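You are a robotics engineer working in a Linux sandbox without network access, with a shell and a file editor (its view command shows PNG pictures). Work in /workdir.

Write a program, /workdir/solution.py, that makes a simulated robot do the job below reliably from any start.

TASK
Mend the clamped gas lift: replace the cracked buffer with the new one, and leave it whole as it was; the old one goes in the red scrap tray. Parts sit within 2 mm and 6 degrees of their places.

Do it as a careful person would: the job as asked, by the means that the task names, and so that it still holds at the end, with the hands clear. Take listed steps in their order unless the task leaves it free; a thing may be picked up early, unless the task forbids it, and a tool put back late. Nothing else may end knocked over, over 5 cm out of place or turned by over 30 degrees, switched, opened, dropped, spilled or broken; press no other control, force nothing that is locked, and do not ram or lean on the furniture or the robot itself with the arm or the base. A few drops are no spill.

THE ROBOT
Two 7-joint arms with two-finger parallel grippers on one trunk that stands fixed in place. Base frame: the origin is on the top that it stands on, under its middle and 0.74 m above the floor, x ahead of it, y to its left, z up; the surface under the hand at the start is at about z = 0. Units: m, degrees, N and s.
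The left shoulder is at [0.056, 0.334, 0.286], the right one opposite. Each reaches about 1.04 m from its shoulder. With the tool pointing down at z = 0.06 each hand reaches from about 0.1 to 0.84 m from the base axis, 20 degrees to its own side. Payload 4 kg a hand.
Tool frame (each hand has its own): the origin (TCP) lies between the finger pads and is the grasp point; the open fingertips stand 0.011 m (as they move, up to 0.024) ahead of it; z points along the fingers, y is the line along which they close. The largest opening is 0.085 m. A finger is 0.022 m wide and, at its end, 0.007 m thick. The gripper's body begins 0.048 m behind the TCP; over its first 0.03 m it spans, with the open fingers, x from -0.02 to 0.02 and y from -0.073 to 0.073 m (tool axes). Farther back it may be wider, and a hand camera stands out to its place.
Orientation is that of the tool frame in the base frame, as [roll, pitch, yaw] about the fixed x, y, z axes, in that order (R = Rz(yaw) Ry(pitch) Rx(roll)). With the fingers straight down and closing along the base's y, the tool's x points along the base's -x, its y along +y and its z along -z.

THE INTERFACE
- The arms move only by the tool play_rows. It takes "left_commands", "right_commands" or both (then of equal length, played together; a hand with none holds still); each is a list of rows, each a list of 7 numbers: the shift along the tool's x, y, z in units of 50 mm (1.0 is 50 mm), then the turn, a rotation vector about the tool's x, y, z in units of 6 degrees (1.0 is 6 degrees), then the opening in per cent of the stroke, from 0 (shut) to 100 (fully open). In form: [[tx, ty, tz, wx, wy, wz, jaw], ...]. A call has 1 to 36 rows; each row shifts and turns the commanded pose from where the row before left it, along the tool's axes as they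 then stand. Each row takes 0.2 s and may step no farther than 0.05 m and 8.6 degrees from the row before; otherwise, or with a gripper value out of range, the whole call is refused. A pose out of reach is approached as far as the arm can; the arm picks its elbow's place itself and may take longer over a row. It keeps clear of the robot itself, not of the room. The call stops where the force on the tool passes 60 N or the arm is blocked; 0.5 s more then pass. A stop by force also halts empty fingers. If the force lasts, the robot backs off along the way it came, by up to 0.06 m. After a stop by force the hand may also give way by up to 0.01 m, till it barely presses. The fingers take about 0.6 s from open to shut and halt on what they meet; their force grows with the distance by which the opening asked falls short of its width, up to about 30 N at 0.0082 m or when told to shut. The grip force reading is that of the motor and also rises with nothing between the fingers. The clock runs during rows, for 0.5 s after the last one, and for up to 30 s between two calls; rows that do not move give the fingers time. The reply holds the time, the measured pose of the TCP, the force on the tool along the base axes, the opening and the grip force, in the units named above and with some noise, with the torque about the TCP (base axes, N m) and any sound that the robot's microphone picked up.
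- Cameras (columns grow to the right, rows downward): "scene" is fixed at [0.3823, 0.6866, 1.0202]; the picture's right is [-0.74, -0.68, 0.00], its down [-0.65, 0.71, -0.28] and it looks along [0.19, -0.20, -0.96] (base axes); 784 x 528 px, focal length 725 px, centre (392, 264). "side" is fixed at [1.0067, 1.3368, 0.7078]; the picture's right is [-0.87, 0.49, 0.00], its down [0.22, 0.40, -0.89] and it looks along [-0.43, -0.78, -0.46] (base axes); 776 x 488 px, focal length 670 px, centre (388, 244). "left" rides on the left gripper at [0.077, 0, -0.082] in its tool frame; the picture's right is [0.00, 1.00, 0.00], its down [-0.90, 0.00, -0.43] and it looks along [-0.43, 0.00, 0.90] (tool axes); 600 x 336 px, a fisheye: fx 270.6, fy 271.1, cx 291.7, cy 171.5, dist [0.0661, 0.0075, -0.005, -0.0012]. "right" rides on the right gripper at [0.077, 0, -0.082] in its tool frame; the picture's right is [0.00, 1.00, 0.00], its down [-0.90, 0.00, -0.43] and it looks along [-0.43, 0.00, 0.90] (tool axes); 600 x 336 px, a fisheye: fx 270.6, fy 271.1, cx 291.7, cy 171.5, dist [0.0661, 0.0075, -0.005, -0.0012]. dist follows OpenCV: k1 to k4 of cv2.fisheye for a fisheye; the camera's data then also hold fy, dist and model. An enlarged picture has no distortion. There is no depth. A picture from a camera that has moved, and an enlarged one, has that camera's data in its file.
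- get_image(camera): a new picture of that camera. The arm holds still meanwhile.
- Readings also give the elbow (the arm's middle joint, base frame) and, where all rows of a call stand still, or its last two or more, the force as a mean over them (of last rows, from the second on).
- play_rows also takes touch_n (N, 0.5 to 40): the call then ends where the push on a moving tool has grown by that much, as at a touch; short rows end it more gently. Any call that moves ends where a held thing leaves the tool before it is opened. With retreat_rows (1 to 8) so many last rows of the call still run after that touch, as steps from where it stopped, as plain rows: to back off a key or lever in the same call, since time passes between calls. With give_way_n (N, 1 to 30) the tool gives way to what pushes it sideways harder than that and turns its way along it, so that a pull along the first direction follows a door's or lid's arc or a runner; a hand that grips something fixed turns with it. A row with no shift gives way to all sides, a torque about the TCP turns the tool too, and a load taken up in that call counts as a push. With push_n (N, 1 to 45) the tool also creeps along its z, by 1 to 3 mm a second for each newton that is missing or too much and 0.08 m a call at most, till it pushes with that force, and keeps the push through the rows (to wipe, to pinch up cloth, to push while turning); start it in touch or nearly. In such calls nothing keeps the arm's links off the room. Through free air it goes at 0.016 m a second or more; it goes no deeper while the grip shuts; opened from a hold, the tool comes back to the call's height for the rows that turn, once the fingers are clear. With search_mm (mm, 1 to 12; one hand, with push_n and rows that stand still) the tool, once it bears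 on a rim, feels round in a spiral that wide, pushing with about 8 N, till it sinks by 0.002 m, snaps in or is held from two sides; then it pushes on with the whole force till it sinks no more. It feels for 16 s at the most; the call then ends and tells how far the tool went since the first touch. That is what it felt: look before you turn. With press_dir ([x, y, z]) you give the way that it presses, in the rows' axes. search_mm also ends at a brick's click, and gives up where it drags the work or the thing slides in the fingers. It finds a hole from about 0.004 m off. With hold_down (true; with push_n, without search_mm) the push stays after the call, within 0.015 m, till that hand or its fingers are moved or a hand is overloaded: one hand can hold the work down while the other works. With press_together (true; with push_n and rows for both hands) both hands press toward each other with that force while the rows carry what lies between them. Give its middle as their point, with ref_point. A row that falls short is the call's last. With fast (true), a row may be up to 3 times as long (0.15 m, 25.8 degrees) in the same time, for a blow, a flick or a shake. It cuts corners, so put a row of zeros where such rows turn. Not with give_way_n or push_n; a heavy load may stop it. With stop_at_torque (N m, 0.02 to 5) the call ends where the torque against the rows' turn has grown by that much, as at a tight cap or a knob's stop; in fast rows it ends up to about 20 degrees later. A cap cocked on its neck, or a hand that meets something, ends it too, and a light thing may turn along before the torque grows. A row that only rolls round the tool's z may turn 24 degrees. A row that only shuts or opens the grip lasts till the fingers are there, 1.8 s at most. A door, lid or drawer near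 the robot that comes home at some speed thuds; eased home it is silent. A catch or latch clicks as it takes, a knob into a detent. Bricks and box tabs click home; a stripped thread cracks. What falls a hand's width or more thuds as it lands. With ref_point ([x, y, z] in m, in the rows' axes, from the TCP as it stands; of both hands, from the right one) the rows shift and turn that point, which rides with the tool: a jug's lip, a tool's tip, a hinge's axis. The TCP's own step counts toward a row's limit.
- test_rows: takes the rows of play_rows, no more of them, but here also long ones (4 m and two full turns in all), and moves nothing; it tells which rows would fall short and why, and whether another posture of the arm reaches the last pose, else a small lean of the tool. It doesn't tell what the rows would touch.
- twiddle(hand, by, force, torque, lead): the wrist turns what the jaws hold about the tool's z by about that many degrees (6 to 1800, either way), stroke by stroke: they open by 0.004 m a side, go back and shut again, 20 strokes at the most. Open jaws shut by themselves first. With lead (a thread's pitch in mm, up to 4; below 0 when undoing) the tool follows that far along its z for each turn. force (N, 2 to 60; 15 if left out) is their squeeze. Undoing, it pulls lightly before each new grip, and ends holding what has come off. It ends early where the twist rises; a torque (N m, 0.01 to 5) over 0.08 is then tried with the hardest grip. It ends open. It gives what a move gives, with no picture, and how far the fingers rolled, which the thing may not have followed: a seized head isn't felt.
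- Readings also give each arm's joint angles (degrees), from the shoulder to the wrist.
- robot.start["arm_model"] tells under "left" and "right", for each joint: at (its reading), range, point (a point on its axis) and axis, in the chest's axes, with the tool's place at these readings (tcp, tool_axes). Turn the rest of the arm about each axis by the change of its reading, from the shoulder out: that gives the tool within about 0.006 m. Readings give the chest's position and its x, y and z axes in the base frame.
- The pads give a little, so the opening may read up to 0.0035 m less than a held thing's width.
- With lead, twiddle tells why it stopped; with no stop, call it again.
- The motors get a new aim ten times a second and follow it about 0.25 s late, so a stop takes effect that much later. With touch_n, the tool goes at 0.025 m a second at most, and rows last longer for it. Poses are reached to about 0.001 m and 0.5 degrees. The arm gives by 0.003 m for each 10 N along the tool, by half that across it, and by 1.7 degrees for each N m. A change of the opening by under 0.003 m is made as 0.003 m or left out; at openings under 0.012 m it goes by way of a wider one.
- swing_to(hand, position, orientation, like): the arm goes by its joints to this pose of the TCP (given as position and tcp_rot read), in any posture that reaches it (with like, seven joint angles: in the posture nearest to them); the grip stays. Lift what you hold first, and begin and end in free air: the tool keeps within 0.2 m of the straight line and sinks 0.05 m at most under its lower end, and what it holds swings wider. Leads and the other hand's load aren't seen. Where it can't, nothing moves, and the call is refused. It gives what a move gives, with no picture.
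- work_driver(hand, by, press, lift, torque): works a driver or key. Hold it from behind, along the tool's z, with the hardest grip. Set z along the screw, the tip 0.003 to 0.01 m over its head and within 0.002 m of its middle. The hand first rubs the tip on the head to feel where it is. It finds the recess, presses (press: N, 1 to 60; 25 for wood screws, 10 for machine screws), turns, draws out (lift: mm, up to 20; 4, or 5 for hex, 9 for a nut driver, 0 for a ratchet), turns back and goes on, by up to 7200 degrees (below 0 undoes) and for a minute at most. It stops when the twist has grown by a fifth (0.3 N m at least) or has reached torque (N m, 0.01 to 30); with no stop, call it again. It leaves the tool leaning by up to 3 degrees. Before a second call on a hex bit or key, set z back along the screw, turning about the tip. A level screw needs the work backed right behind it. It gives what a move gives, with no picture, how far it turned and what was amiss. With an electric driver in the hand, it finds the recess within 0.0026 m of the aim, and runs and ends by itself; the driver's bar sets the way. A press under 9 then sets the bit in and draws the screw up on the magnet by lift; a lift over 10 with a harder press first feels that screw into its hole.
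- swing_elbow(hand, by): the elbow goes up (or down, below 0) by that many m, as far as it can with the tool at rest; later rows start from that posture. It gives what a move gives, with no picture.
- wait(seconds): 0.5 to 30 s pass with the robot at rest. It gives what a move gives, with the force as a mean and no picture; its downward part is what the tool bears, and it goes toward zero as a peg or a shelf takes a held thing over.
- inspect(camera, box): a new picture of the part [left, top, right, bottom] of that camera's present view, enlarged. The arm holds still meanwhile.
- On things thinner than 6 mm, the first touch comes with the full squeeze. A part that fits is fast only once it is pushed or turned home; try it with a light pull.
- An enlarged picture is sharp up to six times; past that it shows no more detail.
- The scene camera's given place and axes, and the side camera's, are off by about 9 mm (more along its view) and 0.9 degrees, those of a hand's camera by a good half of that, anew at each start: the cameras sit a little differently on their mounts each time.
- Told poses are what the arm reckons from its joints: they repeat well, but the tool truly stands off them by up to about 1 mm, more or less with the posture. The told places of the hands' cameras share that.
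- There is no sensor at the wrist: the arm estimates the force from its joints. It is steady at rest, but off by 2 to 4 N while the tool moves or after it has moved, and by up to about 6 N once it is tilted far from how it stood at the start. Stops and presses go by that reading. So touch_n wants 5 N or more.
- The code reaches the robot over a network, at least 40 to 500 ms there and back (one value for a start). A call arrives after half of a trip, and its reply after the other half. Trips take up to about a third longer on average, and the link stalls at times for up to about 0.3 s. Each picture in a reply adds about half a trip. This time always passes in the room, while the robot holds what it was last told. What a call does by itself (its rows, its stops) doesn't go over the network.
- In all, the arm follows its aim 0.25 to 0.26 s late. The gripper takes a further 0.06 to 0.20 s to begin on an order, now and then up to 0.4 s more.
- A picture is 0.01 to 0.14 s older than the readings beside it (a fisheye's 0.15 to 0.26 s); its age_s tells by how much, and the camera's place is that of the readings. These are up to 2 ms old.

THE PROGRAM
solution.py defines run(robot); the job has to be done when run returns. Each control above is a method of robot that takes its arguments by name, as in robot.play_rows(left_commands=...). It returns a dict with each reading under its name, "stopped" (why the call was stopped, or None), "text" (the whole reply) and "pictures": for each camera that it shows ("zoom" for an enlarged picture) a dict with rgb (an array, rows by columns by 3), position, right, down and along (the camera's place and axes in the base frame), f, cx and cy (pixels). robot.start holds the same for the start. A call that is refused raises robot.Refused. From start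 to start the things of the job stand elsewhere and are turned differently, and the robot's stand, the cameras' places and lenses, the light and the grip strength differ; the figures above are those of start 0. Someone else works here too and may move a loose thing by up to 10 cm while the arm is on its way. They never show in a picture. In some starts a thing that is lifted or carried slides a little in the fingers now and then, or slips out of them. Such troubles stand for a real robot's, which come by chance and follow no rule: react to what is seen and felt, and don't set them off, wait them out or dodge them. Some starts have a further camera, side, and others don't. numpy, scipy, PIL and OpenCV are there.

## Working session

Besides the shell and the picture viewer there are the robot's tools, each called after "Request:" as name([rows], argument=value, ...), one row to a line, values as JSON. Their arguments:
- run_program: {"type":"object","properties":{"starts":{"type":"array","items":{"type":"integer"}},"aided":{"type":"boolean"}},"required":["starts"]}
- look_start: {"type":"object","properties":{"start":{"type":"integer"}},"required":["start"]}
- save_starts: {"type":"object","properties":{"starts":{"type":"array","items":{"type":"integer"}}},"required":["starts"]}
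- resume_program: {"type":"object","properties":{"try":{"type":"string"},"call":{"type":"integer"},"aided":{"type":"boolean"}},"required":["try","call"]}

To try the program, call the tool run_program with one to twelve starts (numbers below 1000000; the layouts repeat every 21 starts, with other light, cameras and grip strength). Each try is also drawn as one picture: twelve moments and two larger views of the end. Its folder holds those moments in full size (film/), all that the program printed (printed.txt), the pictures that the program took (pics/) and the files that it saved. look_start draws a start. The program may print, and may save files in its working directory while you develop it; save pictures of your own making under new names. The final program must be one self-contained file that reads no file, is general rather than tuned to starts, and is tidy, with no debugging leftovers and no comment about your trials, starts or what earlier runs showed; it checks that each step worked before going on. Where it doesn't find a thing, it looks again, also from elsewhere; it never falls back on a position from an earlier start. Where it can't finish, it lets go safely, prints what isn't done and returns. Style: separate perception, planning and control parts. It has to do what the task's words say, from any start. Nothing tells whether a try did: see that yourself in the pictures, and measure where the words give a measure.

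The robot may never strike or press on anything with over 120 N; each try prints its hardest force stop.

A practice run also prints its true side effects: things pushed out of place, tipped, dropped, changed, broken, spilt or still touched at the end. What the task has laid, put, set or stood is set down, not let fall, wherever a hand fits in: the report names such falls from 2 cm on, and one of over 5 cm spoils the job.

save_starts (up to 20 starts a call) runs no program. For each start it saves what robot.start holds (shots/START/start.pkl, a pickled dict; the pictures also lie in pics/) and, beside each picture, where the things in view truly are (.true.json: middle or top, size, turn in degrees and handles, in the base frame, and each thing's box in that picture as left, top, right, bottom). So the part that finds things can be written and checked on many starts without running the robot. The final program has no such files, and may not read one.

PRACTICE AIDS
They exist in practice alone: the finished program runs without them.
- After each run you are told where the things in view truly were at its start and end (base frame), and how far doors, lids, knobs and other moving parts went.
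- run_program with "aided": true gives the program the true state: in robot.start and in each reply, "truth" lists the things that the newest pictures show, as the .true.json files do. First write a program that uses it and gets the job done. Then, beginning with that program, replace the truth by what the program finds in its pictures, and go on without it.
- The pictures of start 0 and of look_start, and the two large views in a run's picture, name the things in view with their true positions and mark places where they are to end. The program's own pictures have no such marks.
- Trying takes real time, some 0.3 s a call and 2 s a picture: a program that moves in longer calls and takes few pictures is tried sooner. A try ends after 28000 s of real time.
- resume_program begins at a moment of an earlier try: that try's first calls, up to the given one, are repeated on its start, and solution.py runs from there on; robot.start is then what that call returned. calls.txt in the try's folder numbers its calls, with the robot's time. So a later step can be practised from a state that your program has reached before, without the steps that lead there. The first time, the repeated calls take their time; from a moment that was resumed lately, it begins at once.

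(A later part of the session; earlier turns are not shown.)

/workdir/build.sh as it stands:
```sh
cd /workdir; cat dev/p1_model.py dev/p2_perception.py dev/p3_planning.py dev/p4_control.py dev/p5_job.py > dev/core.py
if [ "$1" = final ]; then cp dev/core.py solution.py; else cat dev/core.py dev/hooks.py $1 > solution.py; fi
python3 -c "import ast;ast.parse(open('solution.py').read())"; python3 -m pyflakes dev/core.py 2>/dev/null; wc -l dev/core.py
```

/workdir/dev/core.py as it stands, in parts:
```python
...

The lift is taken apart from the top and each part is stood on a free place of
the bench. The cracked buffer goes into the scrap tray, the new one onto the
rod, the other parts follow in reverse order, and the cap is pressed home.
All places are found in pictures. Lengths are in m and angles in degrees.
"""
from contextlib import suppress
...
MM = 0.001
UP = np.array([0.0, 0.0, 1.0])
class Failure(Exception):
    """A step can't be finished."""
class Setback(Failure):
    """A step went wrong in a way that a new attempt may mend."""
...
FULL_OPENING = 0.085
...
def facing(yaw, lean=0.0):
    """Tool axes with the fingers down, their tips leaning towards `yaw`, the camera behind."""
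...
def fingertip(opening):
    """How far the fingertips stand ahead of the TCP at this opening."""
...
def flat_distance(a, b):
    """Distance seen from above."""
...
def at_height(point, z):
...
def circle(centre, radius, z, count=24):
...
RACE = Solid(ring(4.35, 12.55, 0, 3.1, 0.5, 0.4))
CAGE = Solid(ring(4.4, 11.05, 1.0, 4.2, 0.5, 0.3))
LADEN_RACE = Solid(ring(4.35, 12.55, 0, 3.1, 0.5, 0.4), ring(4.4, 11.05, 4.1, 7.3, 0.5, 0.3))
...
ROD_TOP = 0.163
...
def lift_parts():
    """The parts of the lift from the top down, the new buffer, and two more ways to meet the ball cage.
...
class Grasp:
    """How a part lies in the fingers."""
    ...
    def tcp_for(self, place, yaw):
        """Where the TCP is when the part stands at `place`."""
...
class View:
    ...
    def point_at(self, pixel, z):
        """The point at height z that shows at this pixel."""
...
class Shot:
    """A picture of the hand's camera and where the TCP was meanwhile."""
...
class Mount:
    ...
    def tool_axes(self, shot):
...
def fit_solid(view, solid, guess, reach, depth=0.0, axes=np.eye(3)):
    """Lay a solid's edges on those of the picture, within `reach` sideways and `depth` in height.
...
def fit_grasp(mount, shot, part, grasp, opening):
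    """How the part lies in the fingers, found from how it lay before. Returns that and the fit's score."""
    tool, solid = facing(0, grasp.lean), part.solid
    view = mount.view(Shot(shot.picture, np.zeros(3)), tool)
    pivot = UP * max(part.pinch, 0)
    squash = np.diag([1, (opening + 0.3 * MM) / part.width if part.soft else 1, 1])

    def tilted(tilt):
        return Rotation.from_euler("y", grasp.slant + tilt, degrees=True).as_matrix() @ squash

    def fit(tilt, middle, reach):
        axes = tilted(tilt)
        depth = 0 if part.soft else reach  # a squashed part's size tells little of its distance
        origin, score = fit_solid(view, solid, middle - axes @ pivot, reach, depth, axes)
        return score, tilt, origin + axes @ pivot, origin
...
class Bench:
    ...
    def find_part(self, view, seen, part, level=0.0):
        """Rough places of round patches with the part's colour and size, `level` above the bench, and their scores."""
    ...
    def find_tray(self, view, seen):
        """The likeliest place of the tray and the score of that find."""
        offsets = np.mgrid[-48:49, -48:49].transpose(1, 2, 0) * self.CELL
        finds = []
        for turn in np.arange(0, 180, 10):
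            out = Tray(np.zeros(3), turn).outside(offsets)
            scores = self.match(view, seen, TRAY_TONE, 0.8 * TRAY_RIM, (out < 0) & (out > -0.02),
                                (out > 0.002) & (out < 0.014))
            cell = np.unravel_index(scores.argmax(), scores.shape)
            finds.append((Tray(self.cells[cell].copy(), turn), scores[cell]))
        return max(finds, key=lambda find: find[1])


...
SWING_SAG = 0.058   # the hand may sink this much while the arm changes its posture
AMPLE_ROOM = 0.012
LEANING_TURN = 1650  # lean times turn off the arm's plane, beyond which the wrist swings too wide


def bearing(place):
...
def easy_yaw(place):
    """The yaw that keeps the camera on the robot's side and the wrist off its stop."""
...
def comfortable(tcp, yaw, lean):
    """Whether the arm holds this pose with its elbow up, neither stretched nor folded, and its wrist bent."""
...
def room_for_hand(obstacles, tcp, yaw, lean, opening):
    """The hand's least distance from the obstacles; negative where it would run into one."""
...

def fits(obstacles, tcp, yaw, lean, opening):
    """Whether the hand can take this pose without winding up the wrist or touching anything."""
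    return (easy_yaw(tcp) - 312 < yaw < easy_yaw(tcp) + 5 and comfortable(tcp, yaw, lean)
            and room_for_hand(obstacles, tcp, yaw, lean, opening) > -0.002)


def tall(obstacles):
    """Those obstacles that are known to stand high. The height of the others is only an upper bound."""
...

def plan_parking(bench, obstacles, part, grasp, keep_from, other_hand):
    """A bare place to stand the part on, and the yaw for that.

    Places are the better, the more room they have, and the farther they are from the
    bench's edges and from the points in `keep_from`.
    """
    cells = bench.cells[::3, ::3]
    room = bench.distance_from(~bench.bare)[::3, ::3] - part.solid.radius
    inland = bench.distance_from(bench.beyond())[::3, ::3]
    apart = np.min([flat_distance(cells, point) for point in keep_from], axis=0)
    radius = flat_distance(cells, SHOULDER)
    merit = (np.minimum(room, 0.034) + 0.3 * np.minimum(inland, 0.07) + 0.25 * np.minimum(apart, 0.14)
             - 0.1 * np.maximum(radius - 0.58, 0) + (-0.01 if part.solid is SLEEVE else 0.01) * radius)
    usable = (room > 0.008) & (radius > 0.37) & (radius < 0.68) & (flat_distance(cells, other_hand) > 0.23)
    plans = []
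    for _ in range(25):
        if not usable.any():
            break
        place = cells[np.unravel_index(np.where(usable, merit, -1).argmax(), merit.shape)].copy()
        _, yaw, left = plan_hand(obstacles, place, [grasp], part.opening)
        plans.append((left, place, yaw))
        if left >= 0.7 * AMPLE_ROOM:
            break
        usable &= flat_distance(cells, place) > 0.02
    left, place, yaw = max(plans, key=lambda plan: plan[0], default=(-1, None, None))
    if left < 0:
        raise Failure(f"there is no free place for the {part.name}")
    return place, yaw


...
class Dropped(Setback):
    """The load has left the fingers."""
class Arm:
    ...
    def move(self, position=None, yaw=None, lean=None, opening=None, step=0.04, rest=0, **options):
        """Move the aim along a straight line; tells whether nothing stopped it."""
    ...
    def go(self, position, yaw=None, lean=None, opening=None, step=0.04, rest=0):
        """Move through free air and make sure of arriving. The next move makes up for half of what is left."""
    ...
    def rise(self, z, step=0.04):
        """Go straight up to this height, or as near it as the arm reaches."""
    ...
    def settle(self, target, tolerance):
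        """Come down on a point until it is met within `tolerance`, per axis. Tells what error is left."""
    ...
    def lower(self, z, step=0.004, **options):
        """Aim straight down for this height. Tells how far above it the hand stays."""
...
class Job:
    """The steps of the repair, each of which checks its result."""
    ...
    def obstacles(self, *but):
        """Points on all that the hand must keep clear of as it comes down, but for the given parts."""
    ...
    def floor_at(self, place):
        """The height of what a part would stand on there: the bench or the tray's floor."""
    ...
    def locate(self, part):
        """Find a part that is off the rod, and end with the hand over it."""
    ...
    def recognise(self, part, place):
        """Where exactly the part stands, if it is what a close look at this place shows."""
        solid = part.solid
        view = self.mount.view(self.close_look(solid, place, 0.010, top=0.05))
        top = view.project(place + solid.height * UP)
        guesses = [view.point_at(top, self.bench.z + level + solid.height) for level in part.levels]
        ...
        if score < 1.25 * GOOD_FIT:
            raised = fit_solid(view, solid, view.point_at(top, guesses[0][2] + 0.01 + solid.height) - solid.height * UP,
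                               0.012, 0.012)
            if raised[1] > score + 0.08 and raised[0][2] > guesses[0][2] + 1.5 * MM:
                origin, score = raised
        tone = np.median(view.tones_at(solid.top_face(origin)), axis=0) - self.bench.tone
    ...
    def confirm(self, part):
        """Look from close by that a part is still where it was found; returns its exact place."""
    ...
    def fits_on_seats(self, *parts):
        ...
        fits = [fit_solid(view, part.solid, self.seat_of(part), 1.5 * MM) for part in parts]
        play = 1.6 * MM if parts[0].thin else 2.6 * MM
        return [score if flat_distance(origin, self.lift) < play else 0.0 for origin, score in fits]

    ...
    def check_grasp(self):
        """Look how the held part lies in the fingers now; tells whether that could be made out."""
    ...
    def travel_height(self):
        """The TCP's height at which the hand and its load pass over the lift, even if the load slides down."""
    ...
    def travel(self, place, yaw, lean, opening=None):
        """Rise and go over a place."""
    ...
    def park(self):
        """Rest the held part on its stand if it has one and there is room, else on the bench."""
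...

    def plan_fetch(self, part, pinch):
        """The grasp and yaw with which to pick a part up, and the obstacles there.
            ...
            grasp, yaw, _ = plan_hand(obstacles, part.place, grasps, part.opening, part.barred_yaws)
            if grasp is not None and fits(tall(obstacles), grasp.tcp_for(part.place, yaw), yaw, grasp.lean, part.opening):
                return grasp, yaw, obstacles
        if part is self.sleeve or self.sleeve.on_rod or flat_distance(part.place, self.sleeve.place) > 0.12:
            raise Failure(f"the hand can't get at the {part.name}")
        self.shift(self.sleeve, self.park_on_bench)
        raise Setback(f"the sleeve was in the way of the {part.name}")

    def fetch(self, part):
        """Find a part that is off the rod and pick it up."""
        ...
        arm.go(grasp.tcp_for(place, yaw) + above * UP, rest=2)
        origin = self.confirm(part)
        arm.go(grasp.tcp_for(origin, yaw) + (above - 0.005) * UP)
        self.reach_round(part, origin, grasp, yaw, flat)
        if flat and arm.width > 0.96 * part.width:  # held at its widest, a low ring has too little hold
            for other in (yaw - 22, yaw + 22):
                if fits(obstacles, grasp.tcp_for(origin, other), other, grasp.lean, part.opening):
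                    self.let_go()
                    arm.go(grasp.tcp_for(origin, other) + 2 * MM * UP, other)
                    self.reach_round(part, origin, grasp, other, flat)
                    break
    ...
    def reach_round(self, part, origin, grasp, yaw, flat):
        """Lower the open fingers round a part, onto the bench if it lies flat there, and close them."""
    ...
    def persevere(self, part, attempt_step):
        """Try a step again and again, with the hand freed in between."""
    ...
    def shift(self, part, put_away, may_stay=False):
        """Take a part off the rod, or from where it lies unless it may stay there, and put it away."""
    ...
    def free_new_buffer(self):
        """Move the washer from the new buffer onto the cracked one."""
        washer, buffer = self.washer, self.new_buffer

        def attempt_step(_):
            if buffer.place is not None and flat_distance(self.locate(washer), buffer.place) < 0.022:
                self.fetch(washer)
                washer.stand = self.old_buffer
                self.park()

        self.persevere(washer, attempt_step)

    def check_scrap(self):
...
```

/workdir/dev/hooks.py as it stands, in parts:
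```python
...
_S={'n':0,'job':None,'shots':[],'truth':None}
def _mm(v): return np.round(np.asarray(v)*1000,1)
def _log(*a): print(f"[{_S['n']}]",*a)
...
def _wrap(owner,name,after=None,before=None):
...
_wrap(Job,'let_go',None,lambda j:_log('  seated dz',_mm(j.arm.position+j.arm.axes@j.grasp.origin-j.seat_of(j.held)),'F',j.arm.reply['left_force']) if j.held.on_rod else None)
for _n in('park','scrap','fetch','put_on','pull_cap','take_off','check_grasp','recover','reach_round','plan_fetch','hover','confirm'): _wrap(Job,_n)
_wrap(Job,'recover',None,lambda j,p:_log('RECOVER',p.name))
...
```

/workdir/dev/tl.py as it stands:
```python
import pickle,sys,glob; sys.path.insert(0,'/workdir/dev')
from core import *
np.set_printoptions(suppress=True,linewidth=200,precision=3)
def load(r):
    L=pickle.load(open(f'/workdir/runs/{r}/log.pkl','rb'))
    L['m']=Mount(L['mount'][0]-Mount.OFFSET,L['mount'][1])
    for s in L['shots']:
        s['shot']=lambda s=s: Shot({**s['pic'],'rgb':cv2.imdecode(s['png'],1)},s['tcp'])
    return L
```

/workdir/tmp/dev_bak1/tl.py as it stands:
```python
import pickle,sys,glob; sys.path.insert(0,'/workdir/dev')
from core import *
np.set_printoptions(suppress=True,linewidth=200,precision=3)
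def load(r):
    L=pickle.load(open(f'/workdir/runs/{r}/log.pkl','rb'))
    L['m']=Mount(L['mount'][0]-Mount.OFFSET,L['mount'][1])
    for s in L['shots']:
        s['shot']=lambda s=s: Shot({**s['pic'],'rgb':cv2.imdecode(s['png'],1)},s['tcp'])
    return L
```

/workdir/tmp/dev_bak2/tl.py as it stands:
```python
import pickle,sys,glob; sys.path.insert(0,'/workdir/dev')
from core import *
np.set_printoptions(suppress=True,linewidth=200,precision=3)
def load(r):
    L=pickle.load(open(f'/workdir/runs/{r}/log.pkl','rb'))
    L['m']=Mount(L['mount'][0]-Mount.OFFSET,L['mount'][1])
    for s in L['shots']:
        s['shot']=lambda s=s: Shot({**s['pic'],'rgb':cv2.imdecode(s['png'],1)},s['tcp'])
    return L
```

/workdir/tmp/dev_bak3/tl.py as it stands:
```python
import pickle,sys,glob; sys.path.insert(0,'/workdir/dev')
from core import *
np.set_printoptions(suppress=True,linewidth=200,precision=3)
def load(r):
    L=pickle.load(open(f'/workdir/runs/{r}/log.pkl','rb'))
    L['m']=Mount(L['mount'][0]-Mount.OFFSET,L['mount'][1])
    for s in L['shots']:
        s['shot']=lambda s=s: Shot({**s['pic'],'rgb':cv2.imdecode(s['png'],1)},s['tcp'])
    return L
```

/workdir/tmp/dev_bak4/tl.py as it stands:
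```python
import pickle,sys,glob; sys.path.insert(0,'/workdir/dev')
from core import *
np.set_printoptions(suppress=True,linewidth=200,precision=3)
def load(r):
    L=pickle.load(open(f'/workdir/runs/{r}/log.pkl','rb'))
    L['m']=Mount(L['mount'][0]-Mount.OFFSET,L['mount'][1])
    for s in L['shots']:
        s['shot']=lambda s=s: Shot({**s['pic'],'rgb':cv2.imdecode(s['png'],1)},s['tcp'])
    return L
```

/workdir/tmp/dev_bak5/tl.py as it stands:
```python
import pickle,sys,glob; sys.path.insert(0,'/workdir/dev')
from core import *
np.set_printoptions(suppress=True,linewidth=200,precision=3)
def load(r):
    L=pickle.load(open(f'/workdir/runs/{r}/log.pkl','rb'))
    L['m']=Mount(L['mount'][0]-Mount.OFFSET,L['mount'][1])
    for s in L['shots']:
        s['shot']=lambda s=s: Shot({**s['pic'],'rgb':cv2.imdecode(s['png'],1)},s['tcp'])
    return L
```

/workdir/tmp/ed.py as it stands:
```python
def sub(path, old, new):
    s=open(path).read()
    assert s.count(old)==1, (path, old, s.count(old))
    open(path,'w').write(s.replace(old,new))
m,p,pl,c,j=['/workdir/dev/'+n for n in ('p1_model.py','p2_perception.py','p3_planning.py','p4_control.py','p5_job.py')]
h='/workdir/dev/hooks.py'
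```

```bash
cd /workdir; cat >> dev/x1.py <<'EOF'
_old=_run
def _run(robot):
    j=Job(robot)
EOF
sed -n 4,6p dev/x1.py >> dev/x1.py; cat >> dev/x1.py <<'EOF'
    a=j.arm; yaw=easy_yaw(j.lift)
    for k in range(14):
        r=robot.get_image(camera='left') if k in(0,13) else None
        if r: print([(t['name'],_mm(t['centre']),t.get('tilt')) for t in r['truth'] if 'new' in t['name']]); j.check_grasp()
    for lean in (0,-1,-2,-3):
        g=Grasp(j.grasp.origin,lean)
        j.travel(g.tcp_for(j.lift,yaw),yaw,lean)
        tcp=g.tcp_for(j.lift,yaw); a.go(at_height(tcp,a.aim[2]),lean=lean)
        n=_S['n']; e=a.settle(tcp+(ROD_TOP+7.5*MM)*UP,[0.6*MM,0.6*MM,1.5*MM]); print(lean,_mm(e),_S['n']-n,a.reply['left_joint angles'],a.reply['left_tcp_rot'])
EOF
cat dev/x1.py | cut -c1-150; sh build.sh dev/x1.py
```

```text
def _run(robot):
    j=Job(robot)
    j.mount=Mount(np.array([0.07844111490114217, -0.004395445150906402, -0.08860005734286937])-Mount.OFFSET,np.array([0.00175376665095808, 0.001581543
    for p in j.parts: p.on_rod=False
    j.held=j.new_buffer; j.grasp=Grasp(np.array([-0.2,0,28.6])*MM,0.0); j.arm.opening=0.0; j.arm.load_width=j.held.width
    r=robot.get_image(camera='left'); print([(t['name'],_mm(t['centre']),t.get('tilt')) for t in r['truth'] if 'new' in t['name']],_mm(j.arm.position)
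    try: j.put_on()
    except Failure as e: print(e)
_old=_run
def _run(robot):
    j=Job(robot)
    j.mount=Mount(np.array([0.07844111490114217, -0.004395445150906402, -0.08860005734286937])-Mount.OFFSET,np.array([0.00175376665095808, 0.001581543
    for p in j.parts: p.on_rod=False
    j.held=j.new_buffer; j.grasp=Grasp(np.array([-0.2,0,28.6])*MM,0.0); j.arm.opening=0.0; j.arm.load_width=j.held.width
    a=j.arm; yaw=easy_yaw(j.lift)
    for k in range(14):
        r=robot.get_image(camera='left') if k in(0,13) else None
        if r: print([(t['name'],_mm(t['centre']),t.get('tilt')) for t in r['truth'] if 'new' in t['name']]); j.check_grasp()
    for lean in (0,-1,-2,-3):
        g=Grasp(j.grasp.origin,lean)
        j.travel(g.tcp_for(j.lift,yaw),yaw,lean)
        tcp=g.tcp_for(j.lift,yaw); a.go(at_height(tcp,a.aim[2]),lean=lean)
        n=_S['n']; e=a.settle(tcp+(ROD_TOP+7.5*MM)*UP,[0.6*MM,0.6*MM,1.5*MM]); print(lean,_mm(e),_S['n']-n,a.reply['left_joint angles'],a.reply['left_
1591 dev/core.py
```

Request:
resume_program(try="064_start147", call=170, aided=true)

```text
start 147: the program ran to its end; ended at 325 s after 26 calls; force stops 0; side effects: gl stop is still touched; picture: runs/068_start147/film.png
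truly, at the start (base frame, m): new buffer middle [0.555, 0.419, 0.008], turned 96.0 degrees; outer sleeve middle [0.708, 0.508, 0.094], turned -135.0 degrees; copper washer middle [0.708, 0.508, 0.153], turned -135.0 degrees; retaining cap middle [0.708, 0.508, 0.163], turned -135.0 degrees; scrap tray top [0.606, 0.536, 0.004], turned -151.0 degrees; red scrap tray middle [0.606, 0.536, 0.013], turned -151.0 degrees
truly, at the end (base frame, m): new buffer middle [0.711, 0.508, 0.174], turned 151.0 degrees; bearing race middle [0.424, 0.291, 0.117], turned -159.0 degrees; ball cage middle [0.424, 0.291, 0.121], turned -159.0 degrees; bearing race middle [0.616, 0.398, 0.016], turned -143.0 degrees; outer sleeve middle [0.424, 0.29, 0.058], turned -157.0 degrees; copper washer middle [0.606, 0.537, 0.02], turned 171.0 degrees; retaining cap middle [0.616, 0.398, 0.007], turned -129.0 degrees; cracked buffer middle [0.606, 0.537, 0.012], turned 171.0 degrees; scrap tray top [0.606, 0.536, 0.004], turned -151.0 degrees; red scrap tray middle [0.606, 0.536, 0.013], turned -151.0 degrees; leaflet middle [0.712, 0.251, 0.133], turned -137.0 degrees
```

```bash
cd /workdir; grep -v '^ *$' runs/068_start147/printed.txt | cut -c1-200
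```

```text
[('new buffer', array([708., 509., 188.]), 0)]
[2]   grasp [-0.2  0.  28.6] -> [ 3.  -0.  22.6] lean 0.0->0.9 score 0.49 w 17.6
[('new buffer', array([708., 509., 188.]), 0)]
[4]   grasp [ 3.  -0.  22.6] -> [ 3.  -0.  22.6] lean 0.9->0.9 score 0.50 w 17.6
0 [ 0.   0.1 -0.3] 4 [-11.4, 59.1, 16.0, 31.1, -13.3, 90.8, -153.2] [179.8, -0.2, 172.8]
-1 [-0.5 -0.1 -0.2] 2 [-11.8, 60.6, 16.0, 27.9, -13.5, 93.4, -153.6] [-179.9, -1.0, 172.8]
-2 [ 0.2 -0.3  0.4] 2 [-11.9, 61.9, 16.3, 25.1, -13.4, 95.6, -154.3] [179.9, -2.0, 173.1]
-3 [-0.3 -0.6  0.6] 2 [-12.4, 64.4, 16.3, 19.6, -13.5, 99.6, -154.6] [-179.9, -3.1, 172.6]
calls 25 pics 2 cpu 2 real 40
```

```bash
cd /workdir; cat dev/t24.py | head -30; grep -h 'grip cracked\|grip new' runs/065*/printed.txt | awk '{printf "%s %s g%s | ", $3,$6,$10} NR%2==0{print ""}'
```

```text
from tl import *
import time,os,collections
from multiprocessing import Pool
P={p.name:p for p in lift_parts()}
KEY={'cap':'retaining cap','sleeve':'outer sleeve','upper race':'bearing race','lower race with the ball cage':'bearing race'}
def one(r):
  L=load(r); out=[]
  for s in L['shots']:
    if 'check_grasp' not in s['why']: continue
    part=P[s['held']]; g=Grasp(*s['grasp']); shot=s['shot']()
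    first=part.name=='cap' and s['n']<60
    if first: g.slant=18
    g0,s0=fit_grasp(L['m'],shot,part,g,s['w'])
    tool=L['m'].tool_axes(shot)
    T=[np.array(t['centre']) for t in s['truth'] if t['name']==KEY.get(part.name,part.name)]
    if not T: continue
    c=min(T,key=lambda c:np.linalg.norm(c-s['tcp']))
    if np.linalg.norm(c-s['tcp'])>0.08: continue
    hh=(RACE if 'with' in part.name else part.solid).height/2
    e=[]
    for gg in (g,g0):
        mid=gg.origin+facing(0,gg.lean+gg.slant).T@UP*hh
        e.append((mid-tool.T@(c-s['tcp']))*1e3)
    out.append((part.name[-12:]+('*' if first else ''),'set' if 'set_down' in s['why'] or 'hover' in s['why'] else 'put',e[0],e[1],s0))
  return out
R=[os.path.basename(d) for d in sorted(glob.glob('/workdir/runs/%s_*'%sys.argv[1]))]
with Pool(4) as p: A=sum(p.map(one,R),[])
D=collections.defaultdict(list)
for a in A: D[a[0],a[1]].append(a[2:])
for k,v in sorted(D.items()):
cracked 23.5 g35.4 | new 18.8 g35.9 | 
cracked 23.6 g31.8 | new 18.0 g32.2 | 
cracked 23.6 g28.4 | new 19.6 g28.0 | 
cracked 23.6 g36.1 | new 18.4 g35.9 | 
cracked 23.6 g37.9 | new 18.7 g37.6 | 
cracked 23.6 g34.7 | new 19.6 g35.0 | 
cracked 23.5 g28.5 | new 20.1 g28.8 | 
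cracked 23.7 g31.7 | new 19.2 g31.5 | 
cracked 23.7 g32.0 | new 18.1 g32.9 | 
cracked 23.6 g30.9 | new 19.6 g31.0 | 
cracked 23.6 g33.8 | new 19.2 g33.9 | 
cracked 23.7 g24.6 | new 20.3 g24.3 | 
```

```bash
cd /workdir/dev; cat > t31.py <<'EOF'
from tl import *
import os
from multiprocessing import Pool
part=lift_parts()[7]
def one(r):
  L=load(r); out=[]
  for s in L['shots']:
    if 'check_grasp' not in s['why'] or s['held']!='new buffer': continue
    g=Grasp(*s['grasp']); shot=s['shot'](); tool=L['m'].tool_axes(shot)
    T=[np.array(t['centre']) for t in s['truth'] if t['name']=='new buffer']
    if not T: continue
    true=tool.T@(T[0]-s['tcp'])+facing(0,g.lean).T@UP*-0.00765
    view=L['m'].view(Shot(shot.picture,np.zeros(3)),facing(0,g.lean))
    res=[]
    for w in (s['w']*1e3+0.3,19,19.5,20,20.5,21,22,23,24.1):
        ax=np.diag([1,w/24.1,1]); o,sc=fit_solid(view,part.solid,facing(0,g.lean)@g.origin,2*MM,5*MM,ax)
        res.append((sc,*((facing(0,g.lean).T@o-true)*1e3)))
    out.append((r,s['w']*1e3,np.array(res)))
  return out
R=[os.path.basename(d) for p in('060','061','062','065','068') for d in sorted(glob.glob('/workdir/runs/%s_*'%p))]
with Pool(4) as p: A=sum(p.map(one,R),[])
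for r,w,res in sorted(A,key=lambda a:a[1])[::2]: print(r[:3],r[9:],'%.1f'%w,' '.join('%.2f/%+.1f'%(x[0],x[3]) for x in res))
EOF
python3 t31.py
```

```text
062 126 17.2 0.48/-3.3 0.56/-1.2 0.52/-0.1 0.46/+0.2 0.41/+0.2 0.39/-1.2 0.33/+0.2 0.35/+0.2 0.29/+4.7
068 147 17.6 0.50/-4.5 0.45/-2.6 0.43/-1.2 0.39/-0.1 0.37/+0.1 0.36/-2.3 0.34/+1.2 0.31/-1.5 0.31/+2.1
062 127 18.0 0.49/-0.5 0.50/-0.2 0.52/+0.7 0.51/+1.2 0.47/+1.7 0.40/+2.1 0.37/+0.9 0.31/+1.7 0.33/+2.0
065 147 18.0 0.53/-2.8 0.54/-1.0 0.50/-0.7 0.46/-0.1 0.43/-0.1 0.39/+0.8 0.37/+0.6 0.31/+1.2 0.32/+1.5
065 155 18.1 0.47/-1.2 0.50/-1.0 0.52/-0.0 0.52/+0.7 0.46/+1.7 0.39/+1.3 0.35/+0.5 0.30/+1.5 0.32/+1.7
062 133 18.2 0.59/-1.2 0.57/-0.0 0.50/+0.5 0.42/+0.7 0.39/-0.4 0.37/+0.7 0.35/+0.3 0.30/+1.1 0.32/+0.5
060 102 18.3 0.59/+0.2 0.57/+1.0 0.51/+1.5 0.44/+0.8 0.43/+1.7 0.36/+1.7 0.34/+0.8 0.30/+3.8 0.32/+1.4
065 150 18.4 0.57/-0.1 0.55/+0.1 0.50/+0.7 0.47/+0.9 0.43/+1.7 0.37/+1.4 0.34/+0.2 0.28/+1.6 0.31/+1.4
061 114 18.5 0.56/+0.2 0.57/+0.7 0.56/+1.5 0.51/+1.9 0.43/+2.3 0.37/+2.2 0.36/+1.9 0.30/+6.0 0.31/+3.1
061 117 18.7 0.53/-1.7 0.53/-1.7 0.57/-0.9 0.55/+0.1 0.47/+0.6 0.41/+0.1 0.36/+1.5 0.35/+1.1 0.28/+1.5
065 151 18.7 0.60/+0.4 0.60/+0.4 0.53/+0.9 0.47/+1.3 0.46/+1.0 0.41/+1.8 0.37/+0.1 0.31/+3.3 0.30/+0.7
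065 137 18.8 0.57/-1.2 0.57/-1.7 0.55/-0.5 0.48/+0.1 0.42/+0.5 0.40/-0.1 0.36/-0.1 0.32/+2.9 0.33/+0.1
060 110 18.9 0.54/+1.0 0.55/+0.7 0.52/+1.4 0.46/+1.6 0.42/+1.7 0.40/+2.5 0.30/+6.7 0.31/+3.2 0.28/+0.9
061 112 18.9 0.58/-0.8 0.57/-1.4 0.58/-0.4 0.53/+1.0 0.44/+0.1 0.42/+0.8 0.36/-0.1 0.33/+2.2 0.33/+0.4
061 119 19.0 0.55/-1.3 0.53/-2.3 0.54/-1.3 0.52/-0.5 0.47/-0.4 0.44/+0.2 0.36/+0.3 0.34/-0.7 0.31/+3.2
062 132 19.2 0.51/-1.4 0.46/-1.9 0.51/-1.4 0.52/-0.7 0.52/-0.3 0.51/+0.2 0.45/+0.6 0.35/+1.1 0.35/+0.9
065 157 19.2 0.60/-1.2 0.55/-2.5 0.60/-1.2 0.56/+0.1 0.49/+0.5 0.43/+0.7 0.39/-0.3 0.34/-0.3 0.31/+3.0
061 115 19.6 0.56/+0.1 0.51/-1.9 0.56/-0.7 0.56/+0.2 0.51/+0.9 0.46/+0.7 0.40/+1.6 0.33/+6.1 0.32/+2.6
062 130 19.6 0.60/-0.3 0.56/-2.4 0.61/-1.3 0.59/-0.1 0.54/+0.3 0.48/+1.0 0.42/+0.9 0.34/+4.7 0.32/+1.1
062 135 19.6 0.61/-0.0 0.56/-1.6 0.61/-0.8 0.60/-0.0 0.54/+1.0 0.47/+1.2 0.38/+2.3 0.34/+0.3 0.31/+3.4
065 152 19.6 0.59/+0.1 0.57/-2.1 0.60/-1.0 0.57/+0.1 0.52/+0.8 0.48/+0.6 0.42/+1.6 0.33/+5.7 0.31/+2.1
062 124 19.7 0.60/-0.4 0.53/-1.6 0.58/-1.2 0.60/-0.4 0.56/+0.7 0.49/+1.2 0.38/-0.0 0.35/+1.5 0.34/+1.7
062 128 20.0 0.62/+0.1 0.47/-1.6 0.53/-1.4 0.59/-0.6 0.62/+0.7 0.56/+1.7 0.41/+2.3 0.36/+2.1 0.35/+1.5
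060 109 20.1 0.57/+0.1 0.49/-2.3 0.57/-2.1 0.60/-1.0 0.56/+0.3 0.49/+0.9 0.40/+1.1 0.34/+3.0 0.34/-0.1
065 158 20.3 0.63/-0.4 0.43/-2.8 0.50/-1.7 0.58/-1.7 0.63/-0.8 0.58/+0.6 0.47/+1.2 0.41/+1.0 0.32/+5.9
062 126 22.1 0.47/-2.4 0.28/-2.2 0.28/-1.9 0.32/-1.8 0.34/-1.9 0.37/-1.5 0.43/-2.3 0.49/-2.0 0.55/-0.7
060 100 22.5 0.47/-0.9 0.26/-1.4 0.26/-4.2 0.28/-0.7 0.31/-0.1 0.33/-0.4 0.40/-0.7 0.49/-0.7 0.55/+0.2
061 119 23.1 0.54/-2.0 0.27/-3.9 0.27/-3.6 0.29/-2.5 0.30/-2.2 0.33/-2.3 0.39/-2.3 0.50/-3.0 0.55/-1.4
061 112 23.2 0.56/-1.3 0.27/-2.3 0.28/-1.4 0.30/-1.6 0.31/-1.6 0.33/-3.2 0.41/-2.7 0.52/-1.8 0.58/-0.3
062 133 23.2 0.56/-1.2 0.27/-2.1 0.28/-1.5 0.30/-1.0 0.31/-1.0 0.33/-1.7 0.41/-1.9 0.52/-1.7 0.59/-0.4
060 107 24.0 0.62/+0.3 0.28/-2.5 0.29/-2.2 0.30/-1.5 0.31/-0.7 0.33/-1.4 0.41/-1.9 0.53/-2.1 0.63/-0.1
065 156 24.0 0.59/+0.2 0.28/-2.4 0.29/-1.5 0.30/-2.1 0.30/-1.8 0.33/-1.2 0.40/-1.9 0.50/-1.9 0.61/-0.2
```

```bash
cd /workdir/tmp; cat > e1.py <<'EOF'
from ed import *
sub(p,'''    squash = np.diag([1, (opening + 0.3 * MM) / part.width if part.soft else 1, 1])
''','''    share = (opening + 0.3 * MM) / part.width
    squash = np.diag([1, max(share, 0.8) if share < 0.88 else 1, 1])  # the rest is the give of the pads
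''')
sub(j,'''        play = 1.6 * MM if parts[0].thin else 2.6 * MM
''','''        play = 1.6 * MM if parts[0].solid in (RACE, CAGE, LADEN_RACE) else 2.6 * MM
''')
sub(j,'''            finds = []
            for place, score in self.bench.find_part(view, seen, part, level):
                there = [other.solid for other in others if flat_distance(place, other.place) < 0.012]
                if part.solid not in there:
                    finds.append((score - 0.3 * len(there) - (0 if known is None else flat_distance(place, known)), place))
''','''            finds = []
            for place, score in self.bench.find_part(view, seen, part, level):
                there = [other.solid for other in others if flat_distance(place, other.place) < 0.012]
                away = 0 if known is None else flat_distance(place, known)
                if part.solid not in there:
                    finds.append((score - 0.3 * len(there) - away, place))
''')
sub(j,'''            raised = fit_solid(view, solid, view.point_at(top, guesses[0][2] + 0.01 + solid.height) - solid.height * UP,
                               0.012, 0.012)
''','''            higher = view.point_at(top, guesses[0][2] + 0.01 + solid.height) - solid.height * UP
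            raised = fit_solid(view, solid, higher, 0.012, 0.012)
''')
sub(j,'''            if grasp is not None and fits(tall(obstacles), grasp.tcp_for(part.place, yaw), yaw, grasp.lean, part.opening):
                return grasp, yaw, obstacles
''','''            if grasp is not None and fits(tall(obstacles), part, part.place, grasp, yaw):
                return grasp, yaw, obstacles
''')
sub(j,'''if fits(obstacles, grasp.tcp_for(origin, other), other, grasp.lean, part.opening):''','''if fits(obstacles, part, origin, grasp, other):''')
sub(pl,'''def fits(obstacles, tcp, yaw, lean, opening):
    """Whether the hand can take this pose without winding up the wrist or touching anything."""
    return (easy_yaw(tcp) - 312 < yaw < easy_yaw(tcp) + 5 and comfortable(tcp, yaw, lean)
            and room_for_hand(obstacles, tcp, yaw, lean, opening) > -0.002)
''','''def fits(obstacles, part, place, grasp, yaw):
    """Whether the hand can take a part this way without winding up the wrist or touching anything."""
    pose = grasp.tcp_for(place, yaw), yaw, grasp.lean
    return (easy_yaw(place) - 312 < yaw < easy_yaw(place) + 5 and comfortable(*pose)
            and room_for_hand(obstacles, *pose, part.opening) > -0.002)
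''')
sub(m,'''The lift is taken apart from the top and each part is stood on a free place of
the bench. The cracked buffer goes into the scrap tray, the new one onto the
rod, the other parts follow in reverse order, and the cap is pressed home.
All places are found in pictures. Lengths are in m and angles in degrees.
''','''The lift is taken apart from the top. The cap and the sleeve are stood on free
places of the bench; the thin rings are rested on narrower parts, where the
fingers can reach well round them. The cracked buffer goes into the scrap tray
and the new one onto the rod, the other parts follow in reverse order, and the
cap is pressed home. All places are found in pictures, and each part is looked
for afresh before it is picked up. Lengths are in m and angles in degrees.
''')
EOF
python3 e1.py; cd ..; sh build.sh; awk 'length>120{print FILENAME": "FNR": "length}' dev/p*.py; cd dev; python3 t24.py '06[258]'
```

```text
1596 dev/core.py
acked buffer   set n=24 before mean [ 0.1 -0.7] sd [0.7 0.6] | fit mean [-0.1 -0.3] sd [0.5 0.4] max 1.0 minscore 0.46
cap            put n=25 before mean [-0.  -0.4] sd [0.6 1. ] | fit mean [-0.6  0.4] sd [0.5 0.6] max 1.4 minscore 0.51
cap*           set n=24 before mean [-0.2 -0.3] sd [0.7 0.7] | fit mean [-1.7  2.3] sd [1.1 2.1] max 6.3 minscore 0.54
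he ball cage   put n=24 before mean [-0.1 -0.1] sd [0.5 0.7] | fit mean [-0.2  0. ] sd [0.5 0.6] max 1.7 minscore 0.55
he ball cage   set n=24 before mean [ 0. -0.] sd [0.6 0.6] | fit mean [-0.4  0.3] sd [0.5 0.6] max 1.7 minscore 0.55
new buffer     put n=30 before mean [ 0.2 -0.9] sd [0.7 1.1] | fit mean [-0.1 -0.5] sd [0.8 1. ] max 3.2 minscore 0.47
opper washer   put n=24 before mean [ 0.2 -0.5] sd [0.5 0.9] | fit mean [ 0.1 -0.7] sd [0.5 0.6] max 1.5 minscore 0.59
opper washer   set n=48 before mean [ 0.  -0.4] sd [0.5 0.5] | fit mean [-0.1 -0.4] sd [0.5 0.4] max 1.3 minscore 0.54
sleeve         put n=24 before mean [-0.1 -0.4] sd [0.6 0.7] | fit mean [-0.4 -0.1] sd [0.4 0.4] max 1.3 minscore 0.48
sleeve         set n=24 before mean [-0.2 -1.1] sd [0.9 2.9] | fit mean [-0.2 -0.2] sd [0.5 0.5] max 1.3 minscore 0.52
upper race     put n=24 before mean [ 0.1 -0.8] sd [0.3 0.5] | fit mean [-0.3 -0.2] sd [0.5 0.7] max 3.1 minscore 0.41
upper race     set n=24 before mean [-0.2 -0.3] sd [0.5 0.6] | fit mean [-0.1 -0.3] sd [0.5 0.5] max 1.3 minscore 0.57
```

```bash
cd /workdir/tmp; cp -r ../dev dev_bak6; cat > e1.py <<'EOF'
from ed import *
sub(pl,'''def plan_parking(''','''def plan_drag(obstacles, place):
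    """How one fingertip of the open hand can drag a ring to where it lies freer.

    Returns the TCP at the start and at the end and the yaw, or None if the hand has no room for it.
    """
    near = obstacles[flat_distance(obstacles, place) < 0.2]
    solid = np.vstack([tall(near), near[flat_distance(near, place) > 0.05]])  # the ring may lie on something low
    paths = [np.linspace(place, end, 3) for end in circle(place, DRAG, place[2], 16)]
    paths.sort(key=lambda path: -sum(flat_distance(near, spot).min() for spot in path))
    for path in paths[:3]:
        options = []
        for yaw in easy_yaw(place) - np.arange(0, 310, 7.5):
            for side in (-1, 1):
                tcps = path - facing(yaw) @ [0, side * (FULL_OPENING / 2 + 0.003), fingertip(FULL_OPENING)]
                if all(comfortable(tcp, yaw, 0) for tcp in tcps):
                    room = min(room_for_hand(solid, tcp, yaw, 0, FULL_OPENING) for tcp in tcps)
                    options.append((room, tcps[0], tcps[-1], yaw))
        room, *plan = max(options, key=lambda option: option[0], default=[0])
        if room > 0:
            return plan
    return None


def plan_parking(''')
sub(pl,'''AMPLE_ROOM = 0.012
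''','''AMPLE_ROOM = 0.012
DRAG = 0.04         # how far a ring that lies badly is dragged
''')
sub(j,'''    def plan_fetch(self, part, pinch):''','''    def drag_clear(self, part):
        """Drag a ring that lies askew or hemmed in onto free bench; tells whether there was room for that."""
        arm, place = self.arm, at_height(part.place, self.floor_at(part.place))
        plan = plan_drag(self.obstacles(part), place)
        if plan is None:
            return False
        start, end, yaw = plan
        self.travel(start, yaw, 0, FULL_OPENING)
        arm.go(start + 0.04 * UP)
        if arm.lower(start[2] - 3 * MM, step=0.005, touch_n=8) < 0.016:
            arm.move(at_height(end, arm.aim[2]), step=0.005, push_n=8)
            part.place, part.barred_yaws = place + end - start, ()
        return True

    def plan_fetch(self, part, pinch):''')
sub(j,'''        if part is self.sleeve or self.sleeve.on_rod or flat_distance(part.place, self.sleeve.place) > 0.12:
            raise Failure(f"the hand can't get at the {part.name}")
        self.shift(self.sleeve, self.park_on_bench)
        raise Setback(f"the sleeve was in the way of the {part.name}")
''','''        if part is not self.sleeve and not self.sleeve.on_rod and flat_distance(part.place, self.sleeve.place) < 0.12:
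            self.shift(self.sleeve, self.park_on_bench)
        elif not (part.thin and self.drag_clear(part)):
            raise Failure(f"the hand can't get at the {part.name}")
        raise Setback(f"the hand had no room at the {part.name}")
''')
sub(j,'''        origin = self.confirm(part)
        arm.go(grasp.tcp_for(origin, yaw) + (above - 0.005) * UP)
        self.reach_round(part, origin, grasp, yaw, flat)
''','''        try:
            origin = self.confirm(part)
            arm.go(grasp.tcp_for(origin, yaw) + (above - 0.005) * UP)
            self.reach_round(part, origin, grasp, yaw, flat)
        except Setback:
            if part.thin and not propped:
                self.drag_clear(part)
            raise
''')
sub(j,'''        """Move the washer from the new buffer onto the cracked one."""
        washer, buffer = self.washer, self.new_buffer

        def attempt_step(_):
            if buffer.place is not None and flat_distance(self.locate(washer), buffer.place) < 0.022:
                self.fetch(washer)
                washer.stand = self.old_buffer
                self.park()

        self.persevere(washer, attempt_step)
''','''        """Move the washer from the new buffer, or from wherever it lies, onto the cracked one."""
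        def put_away():
            self.washer.stand = self.old_buffer
            self.park()

        self.shift(self.washer, put_away)
''')
sub(h,'''for _n in('park',''','''_wrap(_G,'plan_drag',lambda r,o,p:_log('  DRAG',_mm(p),r and (_mm(r[0]),_mm(r[1]-r[0]),round(r[2]))))
_wrap(Job,'drag_clear',lambda r,j,p:_log('  dragged',r,_mm(j.arm.position),'F',j.arm.reply['left_force']))
for _n in('park',''')
EOF
python3 e1.py; cd ..; cat > dev/x3.py <<'EOF'

# ---- injected drops near the lift (development only)
import zlib as _z
_park=Job.park
_D={'rng':None,'done':set()}
def _inj(j):
    if _D['rng'] is None: _D['rng']=np.random.default_rng(_z.crc32(j.robot.start['pictures']['left']['rgb'].tobytes()))
    arm,rng,n=j.arm,_D['rng'],j.held.name
    if n in('copper washer','upper race') and n not in _D['done']:
        _D['done'].add(n)
        a=np.radians(bearing(j.lift)+180+rng.uniform(-100,100)); r=rng.uniform(0.042,0.062)
        arm.rise(j.travel_height())
        arm.go(at_height(j.lift+r*np.array([np.cos(a),np.sin(a),0]),arm.aim[2]))
        keep=arm.opening; arm.load_width=None
        arm.move(opening=j.held.width+0.008,rest=3); arm.move(opening=keep,rest=3)
        t=j.robot.get_image(camera='left').get('truth',[])
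        _log('INJECT',n,_mm(arm.position-j.lift),[(x['name'][:9],_mm(x['centre']-j.lift).astype(int).tolist(),x.get('tilt')) for x in t if ('race' if 'race' in n else 'washer') in x['name'] and x['centre'][2]<0.12])
        raise Dropped('injected')
    return _park(j)
Job.park=_inj
EOF
sh build.sh dev/x3.py
```

```text
1636 dev/core.py
```

Request:
run_program(starts=[0,1,2,3,4,5,6,7], aided=true)

```text
start 0: the program ran to its end; ended at 513 s after 326 calls; force stops 0; side effects: none; picture: runs/069_start0/film.png
truly, at the start (base frame, m): new buffer middle [0.555, 0.419, 0.008], turned 96.0 degrees; outer sleeve middle [0.708, 0.508, 0.094], turned -135.0 degrees; copper washer middle [0.708, 0.508, 0.153], turned -135.0 degrees; retaining cap middle [0.708, 0.508, 0.163], turned -135.0 degrees; scrap tray top [0.606, 0.536, 0.004], turned -151.0 degrees
truly, at the end (base frame, m): new buffer middle [0.708, 0.509, 0.123], turned 107.0 degrees; outer sleeve middle [0.707, 0.508, 0.094], turned -138.0 degrees; copper washer middle [0.708, 0.508, 0.153], turned -75.0 degrees; retaining cap middle [0.708, 0.508, 0.163], turned -118.0 degrees; cracked buffer middle [0.606, 0.534, 0.012], turned 170.0 degrees; scrap tray top [0.606, 0.537, 0.004], turned -151.0 degrees; red scrap tray middle [0.606, 0.537, 0.013], turned -151.0 degrees; leaflet middle [0.712, 0.251, 0.133], turned -137.0 degrees

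start 1: the program ran to its end; ended at 523 s after 339 calls; force stops 0; side effects: none; picture: runs/069_start1/film.png
truly, at the start (base frame, m): new buffer middle [0.617, 0.452, 0.008], turned -166.0 degrees; outer sleeve middle [0.708, 0.508, 0.094], turned -135.0 degrees; copper washer middle [0.708, 0.508, 0.153], turned -135.0 degrees; retaining cap middle [0.708, 0.508, 0.163], turned -135.0 degrees; scrap tray top [0.47, 0.406, 0.004], turned 114.0 degrees; red scrap tray middle [0.47, 0.406, 0.013], turned 114.0 degrees
truly, at the end (base frame, m): new buffer middle [0.708, 0.509, 0.123], turned -164.0 degrees; outer sleeve middle [0.707, 0.508, 0.094], turned -142.0 degrees; copper washer middle [0.708, 0.508, 0.153], turned -74.0 degrees; retaining cap middle [0.708, 0.508, 0.163], turned 142.0 degrees; cracked buffer middle [0.471, 0.405, 0.012], turned 92.0 degrees; scrap tray top [0.47, 0.406, 0.004], turned 114.0 degrees; red scrap tray middle [0.47, 0.406, 0.013], turned 114.0 degrees; leaflet middle [0.684, 0.235, 0.133], turned -130.0 degrees

start 2: the program ran to its end; ended at 221 s after 129 calls; force stops 0; side effects: none; picture: runs/069_start2/film.png
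truly, at the start (base frame, m): new buffer middle [0.615, 0.541, 0.008], turned 100.0 degrees; outer sleeve middle [0.708, 0.508, 0.094], turned -135.0 degrees; copper washer middle [0.708, 0.508, 0.153], turned -135.0 degrees; retaining cap middle [0.708, 0.508, 0.163], turned -135.0 degrees; scrap tray top [0.505, 0.464, 0.004], turned 50.0 degrees; red scrap tray middle [0.505, 0.464, 0.013], turned 50.0 degrees
truly, at the end (base frame, m): new buffer middle [0.615, 0.541, 0.008], turned 100.0 degrees; bearing race middle [0.424, 0.291, 0.117], turned -153.0 degrees; ball cage middle [0.424, 0.291, 0.121], turned -154.0 degrees; bearing race middle [0.676, 0.55, 0.002], turned -137.0 degrees; outer sleeve middle [0.425, 0.29, 0.058], turned -157.0 degrees; copper washer middle [0.671, 0.465, 0.007], turned -131.0 degrees; retaining cap middle [0.597, 0.411, 0.007], turned -128.0 degrees; cracked buffer middle [0.506, 0.462, 0.012], turned -148.0 degrees; scrap tray top [0.505, 0.464, 0.004], turned 50.0 degrees; red scrap tray middle [0.505, 0.464, 0.013], turned 50.0 degrees; leaflet middle [0.688, 0.262, 0.133], turned -132.0 degrees

start 3: the program ran to its end; ended at 681 s after 403 calls; force stops 0; side effects: none; picture: runs/069_start3/film.png
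truly, at the start (base frame, m): new buffer middle [0.567, 0.5, 0.008], turned 52.0 degrees; outer sleeve middle [0.708, 0.508, 0.094], turned -135.0 degrees; copper washer middle [0.708, 0.508, 0.153], turned -135.0 degrees; retaining cap middle [0.708, 0.508, 0.163], turned -135.0 degrees; scrap tray top [0.475, 0.346, 0.004], turned -135.0 degrees; red scrap tray middle [0.475, 0.346, 0.013], turned -135.0 degrees; leaflet middle [0.715, 0.305, 0.133], turned -137.0 degrees
truly, at the end (base frame, m): new buffer middle [0.708, 0.508, 0.123], turned 60.0 degrees; outer sleeve middle [0.708, 0.508, 0.094], turned -135.0 degrees; copper washer middle [0.708, 0.509, 0.153], turned 151.0 degrees; retaining cap middle [0.708, 0.508, 0.163], turned -128.0 degrees; cracked buffer middle [0.476, 0.344, 0.012], turned -149.0 degrees; scrap tray top [0.475, 0.346, 0.004], turned -135.0 degrees; red scrap tray middle [0.475, 0.346, 0.013], turned -135.0 degrees; leaflet middle [0.717, 0.304, 0.133], turned -137.0 degrees

start 4: the program ran to its end; ended at 597 s after 330 calls; force stops 0; side effects: none; picture: runs/069_start4/film.png
truly, at the start (base frame, m): new buffer middle [0.596, 0.522, 0.008], turned 144.0 degrees; outer sleeve middle [0.673, 0.473, 0.094], turned -135.0 degrees; copper washer middle [0.673, 0.473, 0.153], turned -135.0 degrees; retaining cap middle [0.673, 0.473, 0.163], turned -135.0 degrees; scrap tray top [0.438, 0.391, 0.004], turned -153.0 degrees; red scrap tray middle [0.438, 0.391, 0.013], turned -153.0 degrees; leaflet middle [0.641, 0.214, 0.133], turned -139.0 degrees
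truly, at the end (base frame, m): new buffer middle [0.673, 0.473, 0.123], turned -122.0 degrees; outer sleeve middle [0.673, 0.473, 0.094], turned -136.0 degrees; copper washer middle [0.673, 0.473, 0.153], turned 2.0 degrees; retaining cap middle [0.673, 0.473, 0.163], turned -123.0 degrees; cracked buffer middle [0.439, 0.391, 0.012], turned 19.0 degrees; scrap tray top [0.438, 0.391, 0.004], turned -153.0 degrees; red scrap tray middle [0.438, 0.391, 0.013], turned -153.0 degrees; leaflet middle [0.646, 0.21, 0.133], turned -138.0 degrees

start 5: the program ran to its end; ended at 560 s after 325 calls; force stops 0; side effects: none; picture: runs/069_start5/film.png
truly, at the start (base frame, m): new buffer middle [0.48, 0.482, 0.008], turned 168.0 degrees; outer sleeve middle [0.708, 0.508, 0.094], turned -135.0 degrees; copper washer middle [0.708, 0.508, 0.153], turned -135.0 degrees; retaining cap middle [0.708, 0.508, 0.163], turned -135.0 degrees; scrap tray top [0.582, 0.401, 0.004], turned -130.0 degrees; red scrap tray middle [0.582, 0.401, 0.013], turned -130.0 degrees
truly, at the end (base frame, m): new buffer middle [0.708, 0.509, 0.123], turned 17.0 degrees; bearing race middle [0.708, 0.509, 0.133], turned -136.0 degrees; ball cage middle [0.708, 0.508, 0.137], turned -136.0 degrees; bearing race middle [0.708, 0.509, 0.141], turned 60.0 degrees; outer sleeve middle [0.517, 0.295, 0.025], turned -81.0 degrees; copper washer middle [0.615, 0.445, 0.02], turned -1.0 degrees; retaining cap middle [0.569, 0.537, 0.007], turned 148.0 degrees; cracked buffer middle [0.616, 0.448, 0.012], turned -139.0 degrees; scrap tray top [0.594, 0.418, 0.004], turned -123.0 degrees; red scrap tray middle [0.594, 0.418, 0.013], turned -123.0 degrees; leaflet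 middle [0.69, 0.272, 0.133], turned -134.0 degrees

start 6: the program ran to its end; ended at 378 s after 228 calls; force stops 0; side effects: none; picture: runs/069_start6/film.png
truly, at the start (base frame, m): new buffer middle [0.645, 0.654, 0.008], turned 101.0 degrees; outer sleeve middle [0.708, 0.508, 0.094], turned -135.0 degrees; copper washer middle [0.708, 0.508, 0.153], turned -135.0 degrees; retaining cap middle [0.708, 0.508, 0.163], turned -135.0 degrees; scrap tray top [0.474, 0.346, 0.004], turned -135.0 degrees; red scrap tray middle [0.474, 0.346, 0.013], turned -135.0 degrees
truly, at the end (base frame, m): new buffer middle [0.708, 0.509, 0.123], turned 96.0 degrees; bearing race middle [0.708, 0.509, 0.133], turned -119.0 degrees; ball cage middle [0.708, 0.509, 0.137], turned -123.0 degrees; bearing race middle [0.729, 0.454, 0.002], turned -161.0 degrees; outer sleeve middle [0.502, 0.47, 0.058], turned -135.0 degrees; copper washer middle [0.476, 0.344, 0.02], turned 84.0 degrees; retaining cap middle [0.604, 0.406, 0.007], turned -128.0 degrees; cracked buffer middle [0.476, 0.344, 0.012], turned -162.0 degrees; scrap tray top [0.474, 0.346, 0.004], turned -135.0 degrees; red scrap tray middle [0.474, 0.346, 0.013], turned -135.0 degrees; leaflet middle [0.727, 0.286, 0.133], turned -132.0 degrees

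start 7: the program ran to its end; ended at 251 s after 169 calls; force stops 0; side effects: none; picture: runs/069_start7/film.png
truly, at the start (base frame, m): new buffer middle [0.55, 0.52, 0.008], turned -170.0 degrees; outer sleeve middle [0.708, 0.508, 0.094], turned -135.0 degrees; copper washer middle [0.708, 0.508, 0.153], turned -135.0 degrees; retaining cap middle [0.708, 0.508, 0.163], turned -135.0 degrees; scrap tray top [0.475, 0.346, 0.004], turned -135.0 degrees; red scrap tray middle [0.475, 0.346, 0.013], turned -135.0 degrees
truly, at the end (base frame, m):
```

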